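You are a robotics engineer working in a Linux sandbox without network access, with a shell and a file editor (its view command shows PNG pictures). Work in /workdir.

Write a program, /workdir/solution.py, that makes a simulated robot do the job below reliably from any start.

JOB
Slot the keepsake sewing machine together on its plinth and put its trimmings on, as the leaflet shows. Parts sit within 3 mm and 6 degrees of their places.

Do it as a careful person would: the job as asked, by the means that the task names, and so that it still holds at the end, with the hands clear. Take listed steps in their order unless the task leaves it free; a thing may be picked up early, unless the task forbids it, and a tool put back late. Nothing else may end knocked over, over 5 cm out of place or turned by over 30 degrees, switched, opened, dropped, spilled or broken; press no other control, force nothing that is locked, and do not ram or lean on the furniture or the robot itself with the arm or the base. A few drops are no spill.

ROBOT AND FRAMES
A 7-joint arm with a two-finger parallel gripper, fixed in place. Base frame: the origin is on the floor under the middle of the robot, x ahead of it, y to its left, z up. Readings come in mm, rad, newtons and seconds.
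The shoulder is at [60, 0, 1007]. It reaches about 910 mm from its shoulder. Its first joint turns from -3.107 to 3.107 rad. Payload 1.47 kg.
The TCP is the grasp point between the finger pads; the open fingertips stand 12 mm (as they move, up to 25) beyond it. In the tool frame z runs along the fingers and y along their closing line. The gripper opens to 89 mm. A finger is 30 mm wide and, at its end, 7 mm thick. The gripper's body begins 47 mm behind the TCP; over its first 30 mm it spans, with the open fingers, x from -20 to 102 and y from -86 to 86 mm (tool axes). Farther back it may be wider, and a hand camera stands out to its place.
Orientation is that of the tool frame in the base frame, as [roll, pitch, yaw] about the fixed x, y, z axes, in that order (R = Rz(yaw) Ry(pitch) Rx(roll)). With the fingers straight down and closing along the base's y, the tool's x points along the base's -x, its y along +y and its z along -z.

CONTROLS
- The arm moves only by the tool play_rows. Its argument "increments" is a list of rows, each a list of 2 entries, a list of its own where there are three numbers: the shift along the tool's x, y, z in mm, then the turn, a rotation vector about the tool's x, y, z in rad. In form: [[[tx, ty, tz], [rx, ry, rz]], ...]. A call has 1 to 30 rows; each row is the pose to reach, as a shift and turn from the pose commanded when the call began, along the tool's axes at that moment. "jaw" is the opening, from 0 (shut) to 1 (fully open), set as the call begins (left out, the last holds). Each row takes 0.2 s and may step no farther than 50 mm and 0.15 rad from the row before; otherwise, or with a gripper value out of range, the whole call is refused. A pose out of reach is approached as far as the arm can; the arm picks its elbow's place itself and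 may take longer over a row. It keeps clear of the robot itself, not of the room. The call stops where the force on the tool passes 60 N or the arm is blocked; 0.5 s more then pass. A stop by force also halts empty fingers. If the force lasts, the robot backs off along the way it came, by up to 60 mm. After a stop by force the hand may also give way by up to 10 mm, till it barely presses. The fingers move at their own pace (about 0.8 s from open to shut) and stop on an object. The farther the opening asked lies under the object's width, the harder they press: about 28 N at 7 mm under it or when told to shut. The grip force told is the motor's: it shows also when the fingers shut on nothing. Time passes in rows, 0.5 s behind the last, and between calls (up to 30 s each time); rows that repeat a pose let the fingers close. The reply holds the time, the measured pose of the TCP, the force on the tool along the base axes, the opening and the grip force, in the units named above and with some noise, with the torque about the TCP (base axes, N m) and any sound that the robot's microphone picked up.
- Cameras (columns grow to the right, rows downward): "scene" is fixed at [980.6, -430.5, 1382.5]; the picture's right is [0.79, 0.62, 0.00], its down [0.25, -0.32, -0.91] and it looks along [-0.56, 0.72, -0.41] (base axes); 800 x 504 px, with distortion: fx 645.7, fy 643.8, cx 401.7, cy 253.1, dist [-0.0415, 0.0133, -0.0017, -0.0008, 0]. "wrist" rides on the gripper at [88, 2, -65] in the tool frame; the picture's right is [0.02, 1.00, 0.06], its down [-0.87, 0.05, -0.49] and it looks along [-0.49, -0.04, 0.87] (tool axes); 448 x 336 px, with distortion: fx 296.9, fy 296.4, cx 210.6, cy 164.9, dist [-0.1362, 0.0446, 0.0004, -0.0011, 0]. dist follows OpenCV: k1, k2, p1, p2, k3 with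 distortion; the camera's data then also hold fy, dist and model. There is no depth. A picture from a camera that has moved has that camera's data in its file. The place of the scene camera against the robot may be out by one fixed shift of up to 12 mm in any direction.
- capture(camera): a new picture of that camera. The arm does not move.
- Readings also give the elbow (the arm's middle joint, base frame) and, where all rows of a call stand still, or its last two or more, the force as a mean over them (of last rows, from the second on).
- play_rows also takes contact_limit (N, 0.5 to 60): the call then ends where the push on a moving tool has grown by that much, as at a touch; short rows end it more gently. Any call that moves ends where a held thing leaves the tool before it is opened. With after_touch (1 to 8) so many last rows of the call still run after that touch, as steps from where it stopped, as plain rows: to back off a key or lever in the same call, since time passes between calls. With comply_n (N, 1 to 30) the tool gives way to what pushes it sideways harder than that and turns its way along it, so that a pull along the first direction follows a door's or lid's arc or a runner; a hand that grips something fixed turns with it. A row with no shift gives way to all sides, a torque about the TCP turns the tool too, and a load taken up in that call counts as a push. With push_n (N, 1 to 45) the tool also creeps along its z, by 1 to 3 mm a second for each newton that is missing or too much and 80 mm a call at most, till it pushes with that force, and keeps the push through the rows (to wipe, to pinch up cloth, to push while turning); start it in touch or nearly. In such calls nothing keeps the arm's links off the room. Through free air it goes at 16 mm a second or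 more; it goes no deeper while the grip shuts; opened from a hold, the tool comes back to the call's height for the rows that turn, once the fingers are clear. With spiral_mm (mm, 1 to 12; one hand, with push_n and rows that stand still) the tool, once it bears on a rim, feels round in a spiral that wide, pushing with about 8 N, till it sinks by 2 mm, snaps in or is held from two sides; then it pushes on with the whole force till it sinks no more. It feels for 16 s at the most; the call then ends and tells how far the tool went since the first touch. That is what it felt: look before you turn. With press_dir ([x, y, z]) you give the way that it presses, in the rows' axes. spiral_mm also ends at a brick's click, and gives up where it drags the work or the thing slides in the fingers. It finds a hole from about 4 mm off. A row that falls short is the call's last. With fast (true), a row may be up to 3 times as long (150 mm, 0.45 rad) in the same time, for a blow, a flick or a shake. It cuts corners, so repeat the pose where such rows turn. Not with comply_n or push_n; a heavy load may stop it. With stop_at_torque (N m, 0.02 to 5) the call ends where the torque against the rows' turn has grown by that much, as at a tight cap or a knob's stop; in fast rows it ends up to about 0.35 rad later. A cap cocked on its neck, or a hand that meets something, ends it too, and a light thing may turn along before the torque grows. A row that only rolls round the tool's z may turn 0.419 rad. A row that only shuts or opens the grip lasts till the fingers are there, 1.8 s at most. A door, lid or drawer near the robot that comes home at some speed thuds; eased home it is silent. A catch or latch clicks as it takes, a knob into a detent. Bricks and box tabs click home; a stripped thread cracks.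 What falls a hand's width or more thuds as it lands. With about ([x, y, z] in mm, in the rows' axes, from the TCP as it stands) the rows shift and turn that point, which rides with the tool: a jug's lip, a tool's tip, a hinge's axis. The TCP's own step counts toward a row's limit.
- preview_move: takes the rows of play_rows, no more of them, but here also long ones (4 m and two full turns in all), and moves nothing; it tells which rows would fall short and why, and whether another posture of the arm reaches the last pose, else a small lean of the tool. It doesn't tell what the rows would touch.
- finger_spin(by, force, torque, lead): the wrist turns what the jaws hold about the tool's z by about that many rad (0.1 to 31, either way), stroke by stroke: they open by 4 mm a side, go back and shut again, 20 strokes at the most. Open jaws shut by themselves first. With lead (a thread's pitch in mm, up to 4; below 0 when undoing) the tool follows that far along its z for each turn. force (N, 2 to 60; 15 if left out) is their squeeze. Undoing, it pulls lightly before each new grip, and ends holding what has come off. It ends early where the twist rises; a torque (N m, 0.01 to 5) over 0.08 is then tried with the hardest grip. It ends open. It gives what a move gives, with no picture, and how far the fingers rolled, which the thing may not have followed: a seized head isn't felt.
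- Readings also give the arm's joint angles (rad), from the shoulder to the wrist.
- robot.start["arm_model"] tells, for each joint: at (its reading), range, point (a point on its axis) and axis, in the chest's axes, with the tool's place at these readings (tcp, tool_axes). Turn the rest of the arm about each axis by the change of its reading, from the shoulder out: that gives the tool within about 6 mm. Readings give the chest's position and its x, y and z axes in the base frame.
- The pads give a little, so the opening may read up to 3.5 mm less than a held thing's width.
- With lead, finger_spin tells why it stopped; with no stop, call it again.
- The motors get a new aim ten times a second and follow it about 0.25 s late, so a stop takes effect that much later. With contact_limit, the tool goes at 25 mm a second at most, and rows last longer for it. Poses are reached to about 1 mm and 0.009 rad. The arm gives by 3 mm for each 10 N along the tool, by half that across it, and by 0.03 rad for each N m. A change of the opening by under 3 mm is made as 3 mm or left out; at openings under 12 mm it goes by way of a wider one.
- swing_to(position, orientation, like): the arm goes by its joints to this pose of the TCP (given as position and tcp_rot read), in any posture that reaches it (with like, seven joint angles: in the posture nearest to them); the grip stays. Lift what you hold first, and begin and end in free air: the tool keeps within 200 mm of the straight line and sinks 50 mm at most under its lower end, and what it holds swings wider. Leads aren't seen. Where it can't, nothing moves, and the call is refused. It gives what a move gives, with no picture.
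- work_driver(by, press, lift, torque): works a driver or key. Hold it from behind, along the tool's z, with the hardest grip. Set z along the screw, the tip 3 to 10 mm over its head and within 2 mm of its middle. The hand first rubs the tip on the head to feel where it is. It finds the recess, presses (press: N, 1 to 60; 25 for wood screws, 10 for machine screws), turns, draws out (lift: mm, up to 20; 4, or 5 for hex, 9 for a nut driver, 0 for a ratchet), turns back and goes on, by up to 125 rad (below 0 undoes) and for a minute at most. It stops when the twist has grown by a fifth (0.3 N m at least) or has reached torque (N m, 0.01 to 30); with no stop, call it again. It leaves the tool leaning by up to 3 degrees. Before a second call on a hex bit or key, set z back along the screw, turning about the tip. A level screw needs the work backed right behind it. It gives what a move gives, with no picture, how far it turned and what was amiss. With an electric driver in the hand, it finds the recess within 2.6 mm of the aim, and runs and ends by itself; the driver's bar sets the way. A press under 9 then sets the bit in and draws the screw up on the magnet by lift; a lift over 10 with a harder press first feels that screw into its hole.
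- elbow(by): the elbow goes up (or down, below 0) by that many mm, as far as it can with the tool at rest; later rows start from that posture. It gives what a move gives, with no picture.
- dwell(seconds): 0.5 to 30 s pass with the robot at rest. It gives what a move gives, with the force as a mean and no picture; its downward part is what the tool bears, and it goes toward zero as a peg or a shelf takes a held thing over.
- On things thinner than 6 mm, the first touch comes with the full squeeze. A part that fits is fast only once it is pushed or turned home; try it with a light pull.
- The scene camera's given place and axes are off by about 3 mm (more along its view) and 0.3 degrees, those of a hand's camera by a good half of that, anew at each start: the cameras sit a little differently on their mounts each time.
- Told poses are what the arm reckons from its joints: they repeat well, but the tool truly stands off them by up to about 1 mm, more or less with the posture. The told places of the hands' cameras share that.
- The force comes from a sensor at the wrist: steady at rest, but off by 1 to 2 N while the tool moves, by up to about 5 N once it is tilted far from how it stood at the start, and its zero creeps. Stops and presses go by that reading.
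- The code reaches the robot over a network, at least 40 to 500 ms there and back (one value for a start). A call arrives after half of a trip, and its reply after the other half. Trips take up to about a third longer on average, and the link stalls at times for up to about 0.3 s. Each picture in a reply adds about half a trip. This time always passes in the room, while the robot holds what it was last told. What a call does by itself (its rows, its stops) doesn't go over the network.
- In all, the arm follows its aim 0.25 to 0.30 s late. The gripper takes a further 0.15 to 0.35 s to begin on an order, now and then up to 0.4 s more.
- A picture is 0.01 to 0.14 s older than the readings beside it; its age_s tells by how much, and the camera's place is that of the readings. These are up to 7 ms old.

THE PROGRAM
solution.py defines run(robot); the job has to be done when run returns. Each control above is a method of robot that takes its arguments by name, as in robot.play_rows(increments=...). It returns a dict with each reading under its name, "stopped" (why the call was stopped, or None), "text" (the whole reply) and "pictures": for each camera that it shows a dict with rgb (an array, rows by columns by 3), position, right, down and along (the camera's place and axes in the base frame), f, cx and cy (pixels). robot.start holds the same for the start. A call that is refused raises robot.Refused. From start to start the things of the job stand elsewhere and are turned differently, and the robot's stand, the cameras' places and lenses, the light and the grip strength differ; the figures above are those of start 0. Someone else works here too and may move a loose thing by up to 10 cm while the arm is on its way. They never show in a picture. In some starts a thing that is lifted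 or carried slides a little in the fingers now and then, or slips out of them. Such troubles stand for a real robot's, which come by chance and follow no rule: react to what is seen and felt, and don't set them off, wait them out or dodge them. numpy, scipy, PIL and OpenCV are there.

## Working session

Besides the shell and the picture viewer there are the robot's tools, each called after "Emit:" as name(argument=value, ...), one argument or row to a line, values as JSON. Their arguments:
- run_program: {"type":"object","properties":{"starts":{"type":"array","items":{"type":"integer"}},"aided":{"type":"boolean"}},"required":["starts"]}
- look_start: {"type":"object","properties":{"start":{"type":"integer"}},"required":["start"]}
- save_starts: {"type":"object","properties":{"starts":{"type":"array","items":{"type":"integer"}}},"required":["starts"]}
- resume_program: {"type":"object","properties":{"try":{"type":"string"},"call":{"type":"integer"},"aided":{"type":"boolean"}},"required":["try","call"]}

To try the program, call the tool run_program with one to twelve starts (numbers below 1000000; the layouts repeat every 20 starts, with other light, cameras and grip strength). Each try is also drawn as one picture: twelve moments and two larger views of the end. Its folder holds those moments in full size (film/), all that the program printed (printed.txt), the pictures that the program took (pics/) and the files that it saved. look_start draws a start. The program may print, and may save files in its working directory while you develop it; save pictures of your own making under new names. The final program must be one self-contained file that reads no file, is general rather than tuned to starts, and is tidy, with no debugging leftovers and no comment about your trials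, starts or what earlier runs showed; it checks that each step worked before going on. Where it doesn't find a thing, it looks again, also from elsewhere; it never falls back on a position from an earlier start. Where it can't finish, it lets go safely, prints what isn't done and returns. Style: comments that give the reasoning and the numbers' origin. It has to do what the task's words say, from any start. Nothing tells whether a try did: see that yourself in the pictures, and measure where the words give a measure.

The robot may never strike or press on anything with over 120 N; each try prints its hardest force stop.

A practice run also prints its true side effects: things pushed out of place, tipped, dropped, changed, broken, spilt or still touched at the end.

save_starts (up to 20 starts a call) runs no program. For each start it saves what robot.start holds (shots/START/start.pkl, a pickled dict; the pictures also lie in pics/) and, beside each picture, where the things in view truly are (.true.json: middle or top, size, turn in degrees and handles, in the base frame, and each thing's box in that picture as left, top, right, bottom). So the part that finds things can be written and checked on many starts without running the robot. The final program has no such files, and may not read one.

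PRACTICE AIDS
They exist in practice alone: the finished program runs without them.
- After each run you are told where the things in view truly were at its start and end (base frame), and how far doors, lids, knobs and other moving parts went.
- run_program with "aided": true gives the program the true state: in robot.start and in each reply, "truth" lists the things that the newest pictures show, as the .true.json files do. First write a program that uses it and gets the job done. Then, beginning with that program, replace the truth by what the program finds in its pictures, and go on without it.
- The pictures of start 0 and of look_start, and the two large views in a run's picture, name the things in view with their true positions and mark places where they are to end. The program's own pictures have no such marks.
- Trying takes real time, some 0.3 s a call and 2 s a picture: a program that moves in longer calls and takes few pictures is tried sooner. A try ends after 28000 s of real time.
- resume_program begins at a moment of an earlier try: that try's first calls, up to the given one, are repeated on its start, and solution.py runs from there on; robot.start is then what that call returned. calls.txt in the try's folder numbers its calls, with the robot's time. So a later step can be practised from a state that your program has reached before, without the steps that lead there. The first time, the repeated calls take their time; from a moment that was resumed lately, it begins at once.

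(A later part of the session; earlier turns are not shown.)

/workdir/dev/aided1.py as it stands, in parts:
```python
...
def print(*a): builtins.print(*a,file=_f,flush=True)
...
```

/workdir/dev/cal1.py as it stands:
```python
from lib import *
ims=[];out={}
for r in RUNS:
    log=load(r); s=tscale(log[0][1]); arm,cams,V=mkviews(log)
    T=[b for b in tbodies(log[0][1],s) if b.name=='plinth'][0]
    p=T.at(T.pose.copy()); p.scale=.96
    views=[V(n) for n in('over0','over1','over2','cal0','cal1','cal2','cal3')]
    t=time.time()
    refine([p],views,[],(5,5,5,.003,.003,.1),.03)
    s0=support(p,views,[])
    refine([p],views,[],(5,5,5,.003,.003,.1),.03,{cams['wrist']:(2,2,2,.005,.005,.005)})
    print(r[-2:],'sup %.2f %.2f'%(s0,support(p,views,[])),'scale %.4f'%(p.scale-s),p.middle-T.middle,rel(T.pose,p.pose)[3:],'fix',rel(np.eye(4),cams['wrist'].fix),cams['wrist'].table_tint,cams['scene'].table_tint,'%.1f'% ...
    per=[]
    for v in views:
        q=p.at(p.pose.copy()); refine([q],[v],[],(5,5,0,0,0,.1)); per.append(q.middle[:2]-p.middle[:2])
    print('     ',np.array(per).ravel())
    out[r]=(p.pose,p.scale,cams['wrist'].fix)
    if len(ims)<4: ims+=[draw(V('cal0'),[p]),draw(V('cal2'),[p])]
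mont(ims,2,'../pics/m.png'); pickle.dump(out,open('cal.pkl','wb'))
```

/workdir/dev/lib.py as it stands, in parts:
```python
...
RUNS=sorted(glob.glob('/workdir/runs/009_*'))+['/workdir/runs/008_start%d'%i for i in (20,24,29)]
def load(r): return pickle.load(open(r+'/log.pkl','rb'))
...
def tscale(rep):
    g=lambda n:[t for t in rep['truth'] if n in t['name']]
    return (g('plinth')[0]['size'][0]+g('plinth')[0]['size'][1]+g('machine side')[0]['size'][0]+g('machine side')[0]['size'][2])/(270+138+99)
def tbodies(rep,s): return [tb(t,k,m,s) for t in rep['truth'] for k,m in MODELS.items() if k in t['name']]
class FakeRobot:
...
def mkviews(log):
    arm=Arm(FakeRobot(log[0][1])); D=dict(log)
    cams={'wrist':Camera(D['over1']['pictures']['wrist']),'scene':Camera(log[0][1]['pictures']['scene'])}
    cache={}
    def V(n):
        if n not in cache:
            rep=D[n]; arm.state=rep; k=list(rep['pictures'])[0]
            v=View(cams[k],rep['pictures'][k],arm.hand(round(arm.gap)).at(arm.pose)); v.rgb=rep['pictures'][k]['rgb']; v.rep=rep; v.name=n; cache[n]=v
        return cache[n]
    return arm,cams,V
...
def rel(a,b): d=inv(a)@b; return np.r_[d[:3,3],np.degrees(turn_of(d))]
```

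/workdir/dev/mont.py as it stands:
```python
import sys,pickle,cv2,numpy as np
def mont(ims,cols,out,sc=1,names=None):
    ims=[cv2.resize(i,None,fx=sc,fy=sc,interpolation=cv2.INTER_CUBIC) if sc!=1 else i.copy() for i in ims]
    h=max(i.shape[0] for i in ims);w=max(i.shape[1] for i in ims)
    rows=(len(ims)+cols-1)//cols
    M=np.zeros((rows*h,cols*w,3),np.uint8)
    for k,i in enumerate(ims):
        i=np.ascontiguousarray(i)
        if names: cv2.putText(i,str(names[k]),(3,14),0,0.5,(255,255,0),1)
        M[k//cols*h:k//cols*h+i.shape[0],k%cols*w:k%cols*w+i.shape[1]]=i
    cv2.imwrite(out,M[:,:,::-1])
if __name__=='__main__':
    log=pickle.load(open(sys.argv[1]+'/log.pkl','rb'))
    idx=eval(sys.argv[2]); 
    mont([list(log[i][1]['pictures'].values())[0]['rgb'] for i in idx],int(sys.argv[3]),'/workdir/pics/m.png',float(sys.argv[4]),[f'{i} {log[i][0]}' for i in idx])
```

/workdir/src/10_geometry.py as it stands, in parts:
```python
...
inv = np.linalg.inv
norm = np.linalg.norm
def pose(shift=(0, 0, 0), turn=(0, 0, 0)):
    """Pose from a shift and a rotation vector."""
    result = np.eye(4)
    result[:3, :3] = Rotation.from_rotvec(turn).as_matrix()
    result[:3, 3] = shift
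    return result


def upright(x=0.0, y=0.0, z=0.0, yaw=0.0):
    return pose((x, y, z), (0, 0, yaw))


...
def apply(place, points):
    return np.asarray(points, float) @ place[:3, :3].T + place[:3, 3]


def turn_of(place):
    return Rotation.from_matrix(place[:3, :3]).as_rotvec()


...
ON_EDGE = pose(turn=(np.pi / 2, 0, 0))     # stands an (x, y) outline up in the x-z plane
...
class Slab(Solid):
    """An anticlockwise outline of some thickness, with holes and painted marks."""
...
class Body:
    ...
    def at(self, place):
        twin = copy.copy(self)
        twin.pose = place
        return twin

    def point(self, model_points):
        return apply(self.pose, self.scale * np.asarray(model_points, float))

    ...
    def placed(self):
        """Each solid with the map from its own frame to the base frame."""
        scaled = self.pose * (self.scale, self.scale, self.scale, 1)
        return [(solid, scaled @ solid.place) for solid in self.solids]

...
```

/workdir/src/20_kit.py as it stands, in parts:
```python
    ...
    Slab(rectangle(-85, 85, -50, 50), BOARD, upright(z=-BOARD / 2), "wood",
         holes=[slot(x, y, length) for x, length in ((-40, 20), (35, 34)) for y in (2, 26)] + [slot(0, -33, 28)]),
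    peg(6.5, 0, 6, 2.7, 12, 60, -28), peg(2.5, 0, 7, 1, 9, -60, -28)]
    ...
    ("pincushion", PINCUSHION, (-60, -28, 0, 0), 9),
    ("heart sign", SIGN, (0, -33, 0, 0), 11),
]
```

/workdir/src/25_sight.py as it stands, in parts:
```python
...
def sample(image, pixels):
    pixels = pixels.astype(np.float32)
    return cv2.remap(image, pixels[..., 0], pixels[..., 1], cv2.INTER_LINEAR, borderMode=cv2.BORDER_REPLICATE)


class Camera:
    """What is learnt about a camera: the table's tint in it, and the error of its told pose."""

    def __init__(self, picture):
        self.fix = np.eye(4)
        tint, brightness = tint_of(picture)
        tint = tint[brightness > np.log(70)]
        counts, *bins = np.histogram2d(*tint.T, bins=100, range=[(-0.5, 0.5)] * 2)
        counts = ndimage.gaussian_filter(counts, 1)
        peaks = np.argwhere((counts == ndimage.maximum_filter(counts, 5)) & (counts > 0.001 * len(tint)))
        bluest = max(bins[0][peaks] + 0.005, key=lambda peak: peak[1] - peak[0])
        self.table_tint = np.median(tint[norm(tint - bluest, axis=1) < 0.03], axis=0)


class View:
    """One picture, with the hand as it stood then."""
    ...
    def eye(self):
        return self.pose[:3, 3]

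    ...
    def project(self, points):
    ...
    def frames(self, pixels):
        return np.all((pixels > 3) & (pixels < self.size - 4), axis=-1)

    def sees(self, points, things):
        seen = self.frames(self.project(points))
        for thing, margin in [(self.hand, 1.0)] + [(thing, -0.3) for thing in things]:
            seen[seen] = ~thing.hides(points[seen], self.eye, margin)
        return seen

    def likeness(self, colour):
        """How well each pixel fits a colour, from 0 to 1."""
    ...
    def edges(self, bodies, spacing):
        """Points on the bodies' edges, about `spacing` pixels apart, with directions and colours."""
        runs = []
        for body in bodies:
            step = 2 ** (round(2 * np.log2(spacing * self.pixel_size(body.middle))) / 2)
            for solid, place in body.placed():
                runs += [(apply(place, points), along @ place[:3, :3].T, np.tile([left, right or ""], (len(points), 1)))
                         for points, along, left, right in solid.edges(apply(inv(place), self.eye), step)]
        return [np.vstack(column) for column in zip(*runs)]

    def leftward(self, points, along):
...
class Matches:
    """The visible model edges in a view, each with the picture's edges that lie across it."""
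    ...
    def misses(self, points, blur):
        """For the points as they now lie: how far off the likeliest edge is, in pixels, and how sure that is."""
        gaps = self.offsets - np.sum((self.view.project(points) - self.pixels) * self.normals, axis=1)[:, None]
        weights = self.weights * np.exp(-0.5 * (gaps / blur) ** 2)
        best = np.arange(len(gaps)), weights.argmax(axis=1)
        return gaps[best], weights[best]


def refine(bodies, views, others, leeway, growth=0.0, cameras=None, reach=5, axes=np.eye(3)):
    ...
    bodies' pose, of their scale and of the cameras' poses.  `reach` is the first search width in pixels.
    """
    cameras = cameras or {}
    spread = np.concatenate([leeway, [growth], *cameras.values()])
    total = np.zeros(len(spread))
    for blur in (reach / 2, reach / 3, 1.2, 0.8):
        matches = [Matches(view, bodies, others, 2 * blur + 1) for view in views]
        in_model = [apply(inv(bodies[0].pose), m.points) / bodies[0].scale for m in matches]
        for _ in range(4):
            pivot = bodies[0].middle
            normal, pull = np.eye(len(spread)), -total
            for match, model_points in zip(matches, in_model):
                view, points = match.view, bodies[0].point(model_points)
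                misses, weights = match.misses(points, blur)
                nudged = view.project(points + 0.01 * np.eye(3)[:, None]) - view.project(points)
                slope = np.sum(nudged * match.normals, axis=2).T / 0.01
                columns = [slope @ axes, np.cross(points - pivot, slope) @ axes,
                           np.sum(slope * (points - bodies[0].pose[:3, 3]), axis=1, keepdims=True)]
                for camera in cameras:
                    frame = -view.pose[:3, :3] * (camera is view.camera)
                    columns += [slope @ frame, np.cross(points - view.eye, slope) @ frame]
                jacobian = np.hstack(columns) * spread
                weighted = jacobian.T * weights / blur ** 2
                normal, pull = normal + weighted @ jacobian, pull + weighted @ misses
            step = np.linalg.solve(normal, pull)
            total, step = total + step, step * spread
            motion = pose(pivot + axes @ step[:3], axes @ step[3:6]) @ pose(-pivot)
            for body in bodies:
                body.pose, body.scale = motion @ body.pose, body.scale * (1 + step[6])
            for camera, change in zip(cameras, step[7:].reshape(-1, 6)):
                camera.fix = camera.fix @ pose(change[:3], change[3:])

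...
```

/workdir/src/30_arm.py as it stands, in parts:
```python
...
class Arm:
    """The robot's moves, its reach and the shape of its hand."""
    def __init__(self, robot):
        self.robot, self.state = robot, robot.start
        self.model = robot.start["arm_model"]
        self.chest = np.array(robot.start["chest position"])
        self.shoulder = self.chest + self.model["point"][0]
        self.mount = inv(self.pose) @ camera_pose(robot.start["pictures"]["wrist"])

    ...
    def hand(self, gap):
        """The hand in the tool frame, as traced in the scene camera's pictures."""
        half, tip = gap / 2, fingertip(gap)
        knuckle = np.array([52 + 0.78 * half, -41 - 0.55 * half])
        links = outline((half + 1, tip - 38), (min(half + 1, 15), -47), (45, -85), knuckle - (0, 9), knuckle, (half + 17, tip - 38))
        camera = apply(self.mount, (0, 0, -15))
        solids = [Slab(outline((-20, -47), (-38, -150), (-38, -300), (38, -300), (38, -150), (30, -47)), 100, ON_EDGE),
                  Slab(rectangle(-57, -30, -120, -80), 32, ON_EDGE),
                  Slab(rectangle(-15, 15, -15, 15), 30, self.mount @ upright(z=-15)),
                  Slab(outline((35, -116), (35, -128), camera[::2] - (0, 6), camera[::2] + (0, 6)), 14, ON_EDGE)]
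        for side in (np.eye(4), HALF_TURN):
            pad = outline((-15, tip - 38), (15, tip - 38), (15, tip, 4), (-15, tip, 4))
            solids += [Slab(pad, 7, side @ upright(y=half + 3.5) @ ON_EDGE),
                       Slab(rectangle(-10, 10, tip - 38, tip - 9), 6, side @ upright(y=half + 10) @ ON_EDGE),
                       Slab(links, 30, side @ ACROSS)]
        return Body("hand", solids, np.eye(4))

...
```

View /workdir/pics/m.png

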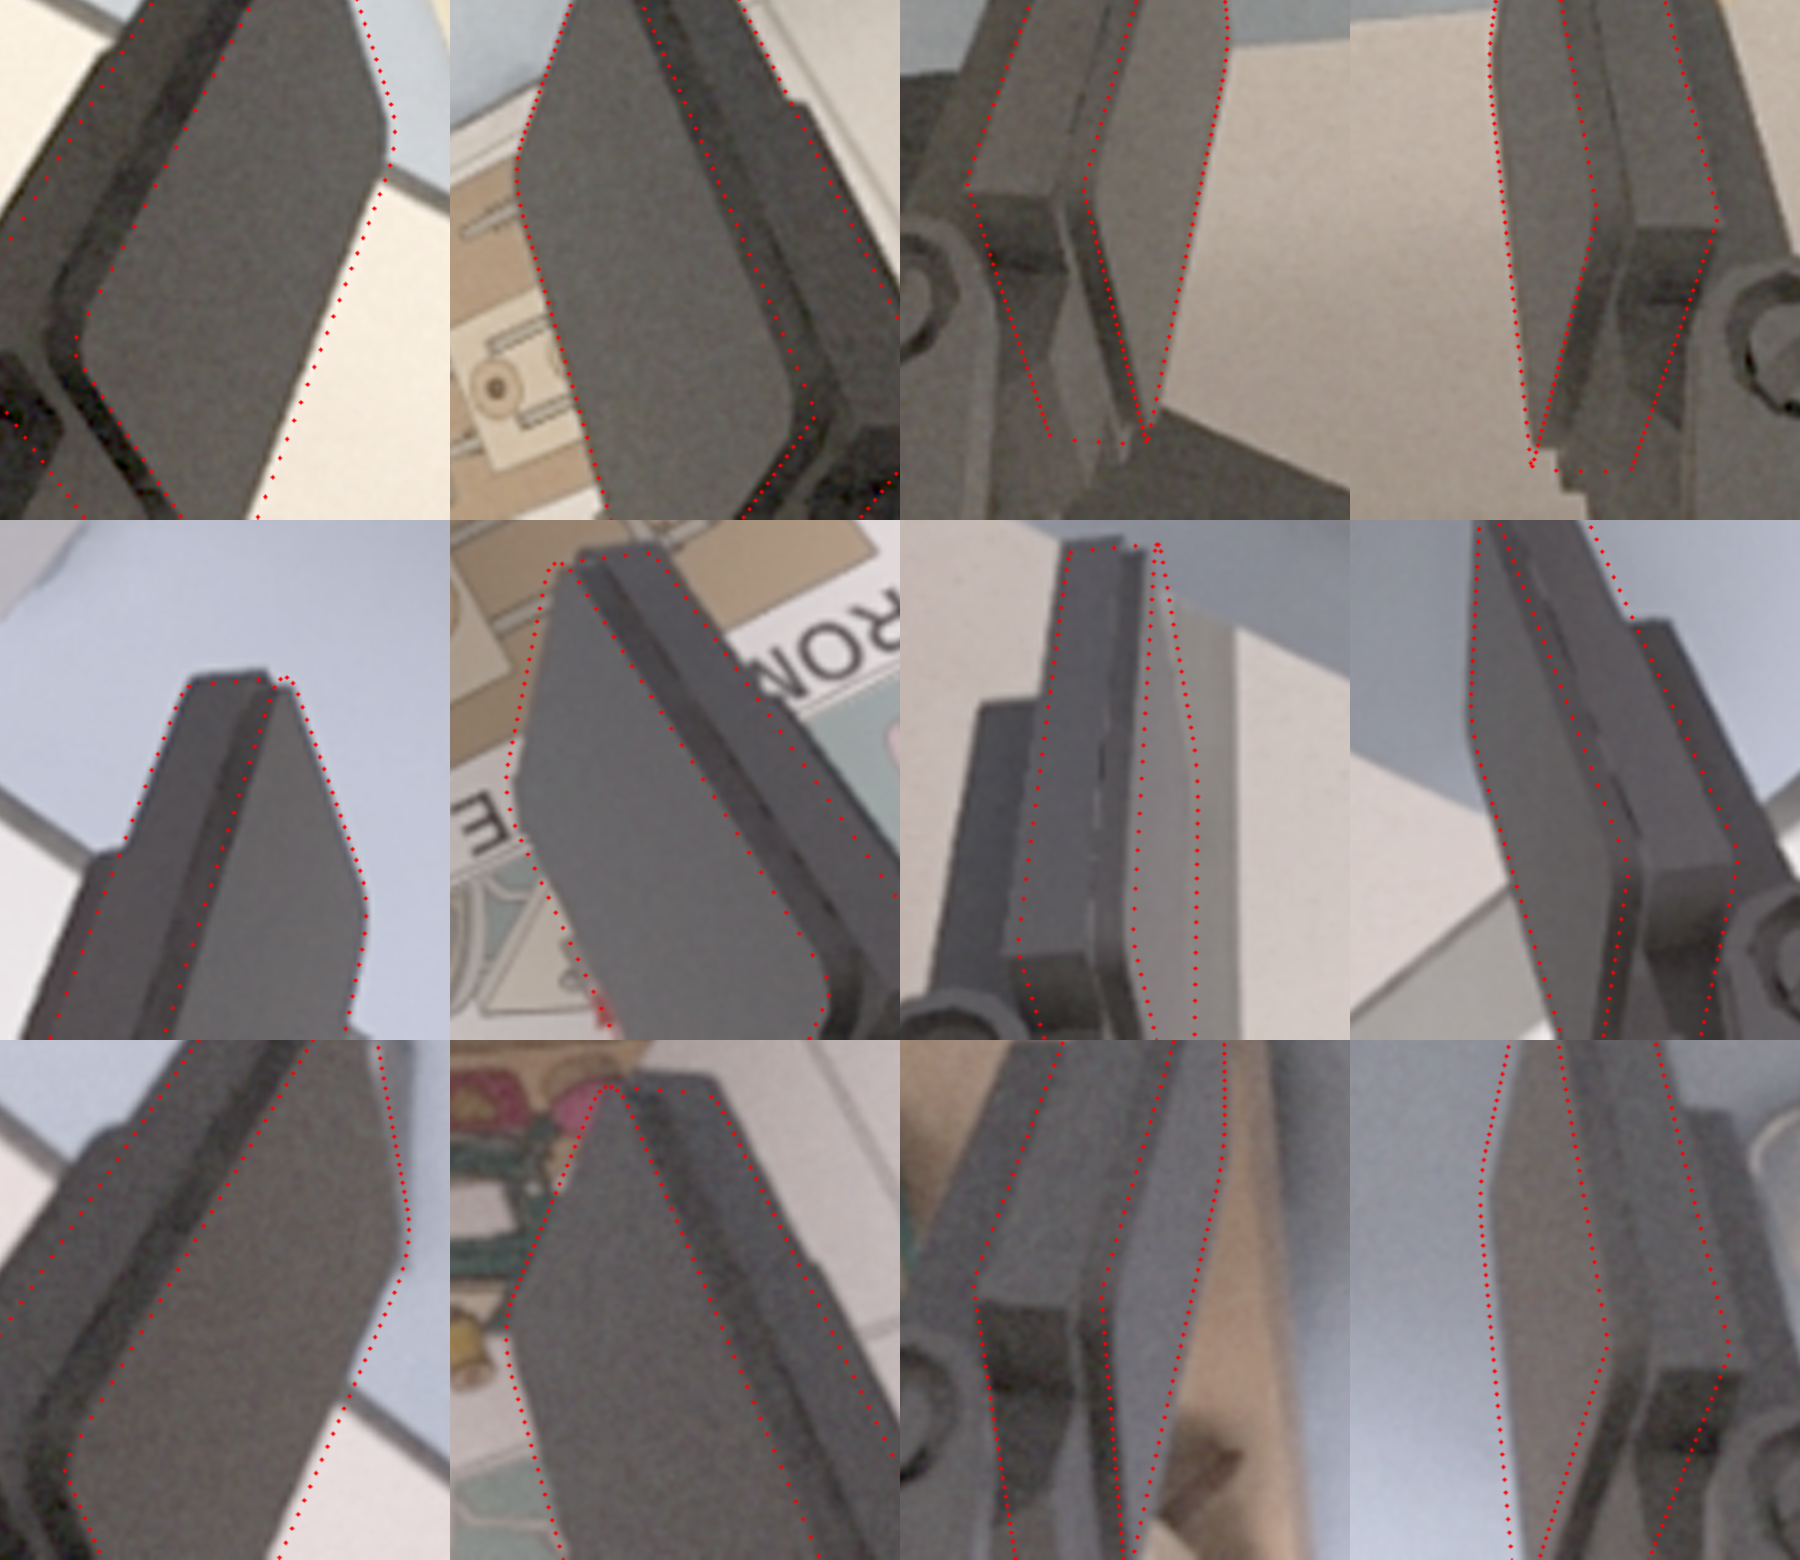

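```bash
cd /workdir && python - <<'E'
p='src/25_sight.py'; s=open(p).read()
s=s.replace('''        for thing, margin in [(self.hand, 1.0)] + [(thing, -0.3) for thing in things]:
''','''        for thing, margin in {self.hand: 1.0, **dict.fromkeys(things, -0.3)}.items():
''')
s=s.replace('''            for solid, place in body.placed():
                runs += [(apply(place, points), along @ place[:3, :3].T, np.tile([left, right or ""], (len(points), 1)))
                         for points, along, left, right in solid.edges(apply(inv(place), self.eye), step)]
''','''            runs += [(apply(place, points), along @ place[:3, :3].T, np.tile([left, right or ""], (len(points), 1)))
                     for solid, place in body.placed()
                     for points, along, left, right in solid.edges(apply(inv(place), self.eye), step) if left]
''')
s=s.replace('''        for _ in range(4):
            pivot = bodies[0].middle
            normal, pull = np.eye(len(spread)), -total
            for match, model_points in zip(matches, in_model):
                view, points = match.view, bodies[0].point(model_points)
''','''        # The fingers tie the hand's camera to the hand, also along the tool, which turning the hand cannot.
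        fingers = [Matches(view, [view.hand], [], 2 * blur + 1) for view in views if view.camera in cameras and view.camera.on_hand]
        for _ in range(4):
            pivot = bodies[0].middle
            normal, pull = np.eye(len(spread)), -total
            for match, model_points in itertools.zip_longest(matches + fingers, in_model):
                view, points = match.view, match.points if match in fingers else bodies[0].point(model_points)
''')
s=s.replace('''                jacobian = np.hstack(columns) * spread
''','''                jacobian = np.hstack(columns) * spread
                jacobian[:, :7] *= match in matches
''')
s=s.replace('''    def __init__(self, picture):
        self.fix = np.eye(4)
''','''    def __init__(self, picture, on_hand):
        self.fix, self.on_hand = np.eye(4), on_hand
''')
open(p,'w').write(s)
p='src/30_arm.py'; s=open(p).read()
s=s.replace('''            solids += [Slab(pad, 7, side @ upright(y=half + 3.5) @ ON_EDGE),''','''            solids += [Slab(pad, 7, side @ upright(y=half + 3.7) @ ON_EDGE, "black"),''').replace('(15, tip, 4), (-15, tip, 4))','(15, tip, 3), (-15, tip, 3))')
open(p,'w').write(s)
p='dev/lib.py'; s=open(p).read()
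s=s.replace("['wrist']),'scene'","['wrist'],True),'scene'").replace("['pictures']['scene'])}","['pictures']['scene'],False)}")
open(p,'w').write(s)
E
sed -i 's/slot(0, -33, 28)/slot(0, -34, 28)/; s/(0, -33, 0, 0)/(0, -34, 0, 0)/' src/20_kit.py
cd dev && sed -i "s/(2,2,2,.005,.005,.005)})/(2,2,2,.005,.005,.005)},reach=10)/" cal1.py && python cal1.py | cut -c1-130
```

```text
23 sup 0.49 0.74 scale -0.0003 [-0.78  0.4  -1.97] [0.06 0.05 0.62] fix [ 1.85 -1.13 -0.45 -0.08 -0.05 -0.08] [-0.08  0.12] [-0.12
      [-0.63  0.39 -0.11 -0.04 -0.03 -0.3   0.02  0.04  0.09 -0.12 -0.22  0.32  0.02 -0.06]
25 sup 0.65 0.72 scale 0.0001 [-0.16 -0.42 -1.82] [0.01 0.05 0.11] fix [ 0.18 -0.96 -0.12 -0.12  0.11  0.08] [-0.03  0.04] [-0.06 
      [-0.29  0.31  0.64 -0.14  0.02  0.34 -0.1   0.04 -0.01  0.23 -0.16 -0.12  0.15 -0.24]
26 sup 0.55 0.73 scale 0.0104 [-1.2   1.84 -4.51] [-0.18  0.23  0.62] fix [ 0.38  0.91  0.96  0.45  0.12 -0.25] [-0.15  0.07] [-0.
      [-1.15  1.13  0.36 -0.08 -0.65  1.21 -0.28 -0.    0.12 -0.24 -0.09  0.07  0.26 -0.02]
27 sup 0.61 0.63 scale -0.0018 [-0.28  0.51 -1.07] [0.3  0.04 0.19] fix [-0.28 -1.19  2.9   0.02 -0.04 -0.01] [-0.04  0.22] [-0.13
      [-0.56  0.52  0.02 -0.12 -0.04  0.33  0.04 -0.22  0.04  0.04 -0.2  -0.11  0.09  0.26]
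28 sup 0.70 0.77 scale -0.0005 [-0.86  0.24 -1.09] [0.15 0.04 0.52] fix [ 0.28 -0.43 -1.96 -0.19  0.07 -0.08] [-0.11  0.08] [-0.  
      [-0.72  0.56 -0.19  0.05 -0.12 -0.16  0.03  0.1   0.11 -0.19 -0.21  0.34  0.13 -0.14]
30 sup 0.45 0.69 scale 0.0028 [ 0.32  0.31 -2.31] [ 0.22 -0.09 -0.07] fix [ 1.74  0.04  0.4   0.04  0.08 -0.15] [-0.03  0.08] [-0.
      [-1.38  0.27  0.35 -0.09 -0.42 -0.32 -0.19  0.15  0.28 -0.18 -0.04  0.09 -0.05  0.04]
31 sup 0.61 0.68 scale -0.0025 [-0.85 -0.24 -2.05] [0.05 0.42 0.19] fix [ 0.27  0.93  0.62  0.18  0.08 -0.02] [-0.09  0.09] [-0.09
      [ 0.94  0.62  0.1  -0.72  0.24  0.85 -0.57  0.6  -0.08 -0.01  0.08 -0.26  0.83 -0.6 ]
32 sup 0.45 0.73 scale 0.0004 [-0.41 -0.21 -0.67] [ 0.15  0.01 -0.2 ] fix [ 1.53  0.6   0.21  0.12  0.12 -0.07] [-0.05  0.13] [-0.
      [-0.39 -0.08  0.13  0.05 -0.09  0.18 -0.11 -0.03 -0.01 -0.08 -0.02 -0.02  0.15  0.04]
33 sup 0.50 0.75 scale -0.0024 [-0.33 -0.53 -0.6 ] [-0.12 -0.06  0.13] fix [ 1.47 -0.17  3.86  0.07  0.06 -0.1 ] [-0.04  0.03] [-0
      [ 0.19 -0.06 -0.07 -0.18 -0.03  0.    0.    0.02  0.08  0.05  0.03  0.01 -0.1  -0.03]
34 sup 0.73 0.78 scale -0.0040 [-0.02 -0.31 -0.51] [-0.03  0.06  0.32] fix [-0.24  1.65 -2.    0.16 -0.03 -0.02] [-0.12  0.04] [-0
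      [-0.37  0.02 -0.14 -0.23  0.06  0.59 -0.02 -0.12  0.09 -0.22  0.07  0.22 -0.11  0.08]
37 sup 0.75 0.80 scale -0.0048 [ 0.68 -0.11 -0.5 ] [-0.14 -0.01 -0.12] fix [-0.52 -0.44 -0.27 -0.    0.17 -0.17] [-0.04  0.14] [-0
      [-0.65  0.14  0.09  0.11 -0.21 -0.12  0.14  0.05 -0.08 -0.08  0.04  0.07  0.01 -0.05]
41 sup 0.73 0.79 scale -0.0019 [-0.58 -0.56 -1.31] [ 0.05 -0.04  0.2 ] fix [-1.02  0.45  3.97  0.21  0.26 -0.05] [-0.03  0.09] [-0
      [-0.05  0.28  0.03 -0.18  0.16  0.05 -0.19  0.12  0.22 -0.19 -0.06  0.26 -0.01 -0.22]
20 sup 0.49 0.75 scale -0.0059 [ 0.11  0.19 -1.05] [ 0.41 -0.05  0.37] fix [-0.68  0.97  3.33  0.03  0.01 -0.13] [-0.    0.02] [0.
      [-0.02 -0.06  0.07 -0.11 -0.14 -0.32  0.    0.08  0.03  0.06 -0.46 -0.12  0.05  0.09]
24 sup 0.50 0.72 scale 0.0001 [ 0.14 -0.84 -0.63] [-0.04 -0.15  0.19] fix [ 0.46  0.12  2.22  0.06  0.19 -0.12] [-0.04  0.14] [-0.
      [-1.    0.33  0.11  0.06 -0.07 -0.19  0.12 -0.16  0.08  0.02 -0.65  0.71 -0.07 -0.02]
29 sup 0.56 0.67 scale -0.0006 [ 0.57  0.73 -0.59] [-0.16  0.1   0.  ] fix [ 0.04  0.51  4.09 -0.04  0.05  0.18] [-0.05 -0.05] [-0
      [-0.58 -0.09 -0.09 -0.05 -0.05  0.26  0.08 -0.11 -0.09 -0.04 -0.17  0.11  0.18  0.03]
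```

```bash
cd /workdir/dev && for s in 23 26 30 31 33; do echo $s $(grep -o "down left [-0-9.]*" ../runs/009_start$s/dbg.txt | cut -d' ' -f3); done; cat > cal3.py <<'E'
from lib import *
from scipy.optimize import least_squares
C=pickle.load(open('cal.pkl','rb'))
for r in RUNS:
    log=load(r); s=tscale(log[0][1]); arm,cams,V=mkviews(log)
    T=[b for b in tbodies(log[0][1],s) if b.name=='plinth'][0]
    p=T.at(C[r][0]); p.scale=C[r][1]; cam=cams['wrist']; cam.fix=C[r][2]
    views=[V(n) for n in('over0','over1','over2','cal0','cal1','cal2','cal3')]
    mv=[]
    for v in views: arm.state=v.rep; mv.append(norm((arm.pose@arm.mount)[:3,3]-v.told[:3,3]))
    f0,c0,l0=views[0].focal.copy(),views[0].centre.copy(),np.array(views[0].lens); P0,s0=p.pose,p.scale
    x=np.zeros(17); x[7:13]=np.r_[cam.fix[:3,3],turn_of(cam.fix)]; sd=np.array([5,5,5,.003,.003,.1,.03,2,2,3,.004,.004,.004,.01,2,2,.02])
    for it in range(4):
        M=[Matches(v,[p],[],3) for v in views]; L=[apply(inv(p.pose),m.points)/p.scale for m in M]; Fm=[Matches(v,[v.hand],[],3) for v in views]
        G=[m.misses(m.points,1) for m in M+Fm]
        def res(x):
            p.pose=P0@pose(x[:3],x[3:6]); p.scale=s0*(1+x[6]); cam.fix=pose(x[7:10],x[10:13])
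            for v in views: v.focal=f0*(1+x[13]); v.centre=c0+x[14:16]; v.lens=l0+[x[16],0,0,0,0]
            return np.concatenate([(np.sum((m.view.project(m.points if l is None else p.point(l))-m.pixels)*m.normals,1)-g)*np.sqrt(w)*(.3 if l is None else 1) for m,l,(g,w) in itertools.zip_longest(M+Fm,L,G)]+[x/sd])
        if it==0: r0=res(x).std()
        x=least_squares(res,x,x_scale=sd).x
    print(r[-2:],'%.3f %.3f'%(r0,res(x).std()),'scale %.4f'%(p.scale-s),p.middle-T.middle,'fix',rel(np.eye(4),cam.fix),'f%% %.2f'%(100*x[13]),x[14:16],'%.3f'%x[16],'moved %.2f'%max(mv))
E
python cal3.py
```

```text
23 16.7 8.4 -0.1 -0.3 2.3 -0.6 14.7 8.5 -0.8 -0.2
26 -0.4 -0.4 -1.0 0.2
30 0.1 -0.2 -0.7 -0.3 3.6 -0.5 -1.1 7.4 -0.3
31 0.2 -0.0 2.7 0.4 2.7 -0.8 -0.6 -0.1 0.7
33 10.4 0.2 0.3 0.3 4.1 1.1 1.0 10.1 0.0 0.7
23 0.251 0.242 scale -0.0004 [-0.82  0.46 -1.4 ] fix [ 1.9  -1.24 -0.12  0.34 -0.07 -0.04] f% -0.23 [-0.04 -2.73] -0.005 moved 1.45
25 0.226 0.221 scale -0.0011 [-0.18 -0.43 -1.53] fix [ 0.14 -0.6   0.21 -0.26 -0.1   0.03] f% -0.16 [-1.07  0.95] -0.002 moved 1.13
26 0.268 0.255 scale 0.0065 [-1.2   1.8  -4.39] fix [ 0.48  0.92  1.61  0.01 -0.41 -0.35] f% 0.08 [-2.49  2.13] -0.008 moved 1.36
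27 0.251 0.249 scale -0.0030 [-0.28  0.5  -0.82] fix [-0.09 -1.11  2.94  0.1  -0.07 -0.03] f% 0.10 [ 0.03 -0.43] -0.006 moved 1.35
28 0.230 0.216 scale 0.0000 [-0.86  0.27 -0.3 ] fix [ 0.43 -0.77 -1.78  0.16 -0.17 -0.06] f% -0.33 [-0.96 -2.25] 0.000 moved 0.98
30 0.251 0.246 scale 0.0026 [ 0.35  0.29 -1.82] fix [ 1.68 -0.34  1.05  0.29  0.05 -0.22] f% -0.34 [-0.21 -1.87] -0.003 moved 0.94
31 0.289 0.277 scale -0.0044 [-0.86 -0.25 -2.66] fix [ 0.03  1.16  0.97 -0.42 -0.1  -0.09] f% 0.24 [-1.25  3.79] -0.006 moved 0.60
32 0.228 0.229 scale -0.0005 [-0.4  -0.24 -0.66] fix [ 1.52  0.55  0.31  0.12  0.1  -0.11] f% 0.06 [-0.13 -0.06] -0.002 moved 0.80
33 0.230 0.230 scale -0.0026 [-0.33 -0.56 -0.64] fix [ 1.42 -0.12  3.67  0.14 -0.   -0.1 ] f% 0.10 [-0.36 -0.28] 0.000 moved 1.09
34 0.221 0.219 scale -0.0052 [-0.02 -0.32 -0.65] fix [-0.24  1.44 -2.01  0.15 -0.07 -0.09] f% 0.23 [-0.19 -0.03] -0.003 moved 1.11
37 0.202 0.196 scale -0.0045 [ 0.69 -0.11  0.05] fix [-0.4  -0.5  -0.22  0.19 -0.08 -0.16] f% -0.25 [-1.29 -1.27] 0.003 moved 0.71
41 0.213 0.210 scale -0.0022 [-0.58 -0.56 -0.97] fix [-1.    0.62  3.93  0.37  0.01 -0.08] f% -0.02 [-1.21 -0.76] -0.001 moved 0.87
20 0.251 0.252 scale -0.0070 [ 0.04  0.18 -0.58] fix [-0.76  0.85  3.53  0.3  -0.01 -0.12] f% -0.13 [-0.16 -1.56] -0.002 moved 1.63
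24 0.231 0.231 scale -0.0005 [ 0.07 -0.76  0.13] fix [ 0.59  0.17  2.41  0.41  0.12 -0.09] f% -0.20 [-0.27 -2.15] -0.006 moved 0.77
29 0.247 0.243 scale -0.0023 [ 0.54  0.73 -0.32] fix [ 0.18  0.43  4.27 -0.13 -0.25  0.11] f% 0.01 [-1.43  0.27] -0.004 moved 0.96
```

```bash
cd /workdir/dev
cat > lay.py <<'E'
from lib import *
ims=[]
for k in range(20):
    st=pickle.load(open(f'/workdir/shots/{k}/start.pkl','rb')); arm=Arm(FakeRobot(st))
    row=[]
    X,Y=np.meshgrid(np.arange(-400,1100,4.),np.arange(1100,-400,-4.)); P=np.stack([X,Y,X*0+741],-1)
    out=np.zeros((*X.shape,3))
    for c,n in enumerate(('scene','wrist')):
        cam=Camera(st['pictures'][n],c); v=View(cam,st['pictures'][n],None); px=v.project(P)
        if c==0: out=sample(st['pictures'][n]['rgb'],px)*v.frames(px)[...,None]*.7
        out[...,2-c]+=90*sample(v.likeness('table'),px)*v.frames(px)
    im=np.clip(out,0,255).astype(np.uint8)
    for r in(300,550,800): cv2.circle(im,(115,275),r//4,(255,255,255),1)
    ims.append(im)
mont(ims,5,'../pics/m.png',1,list(range(20)))
E
python lay.py
```

```text
(no output)
```

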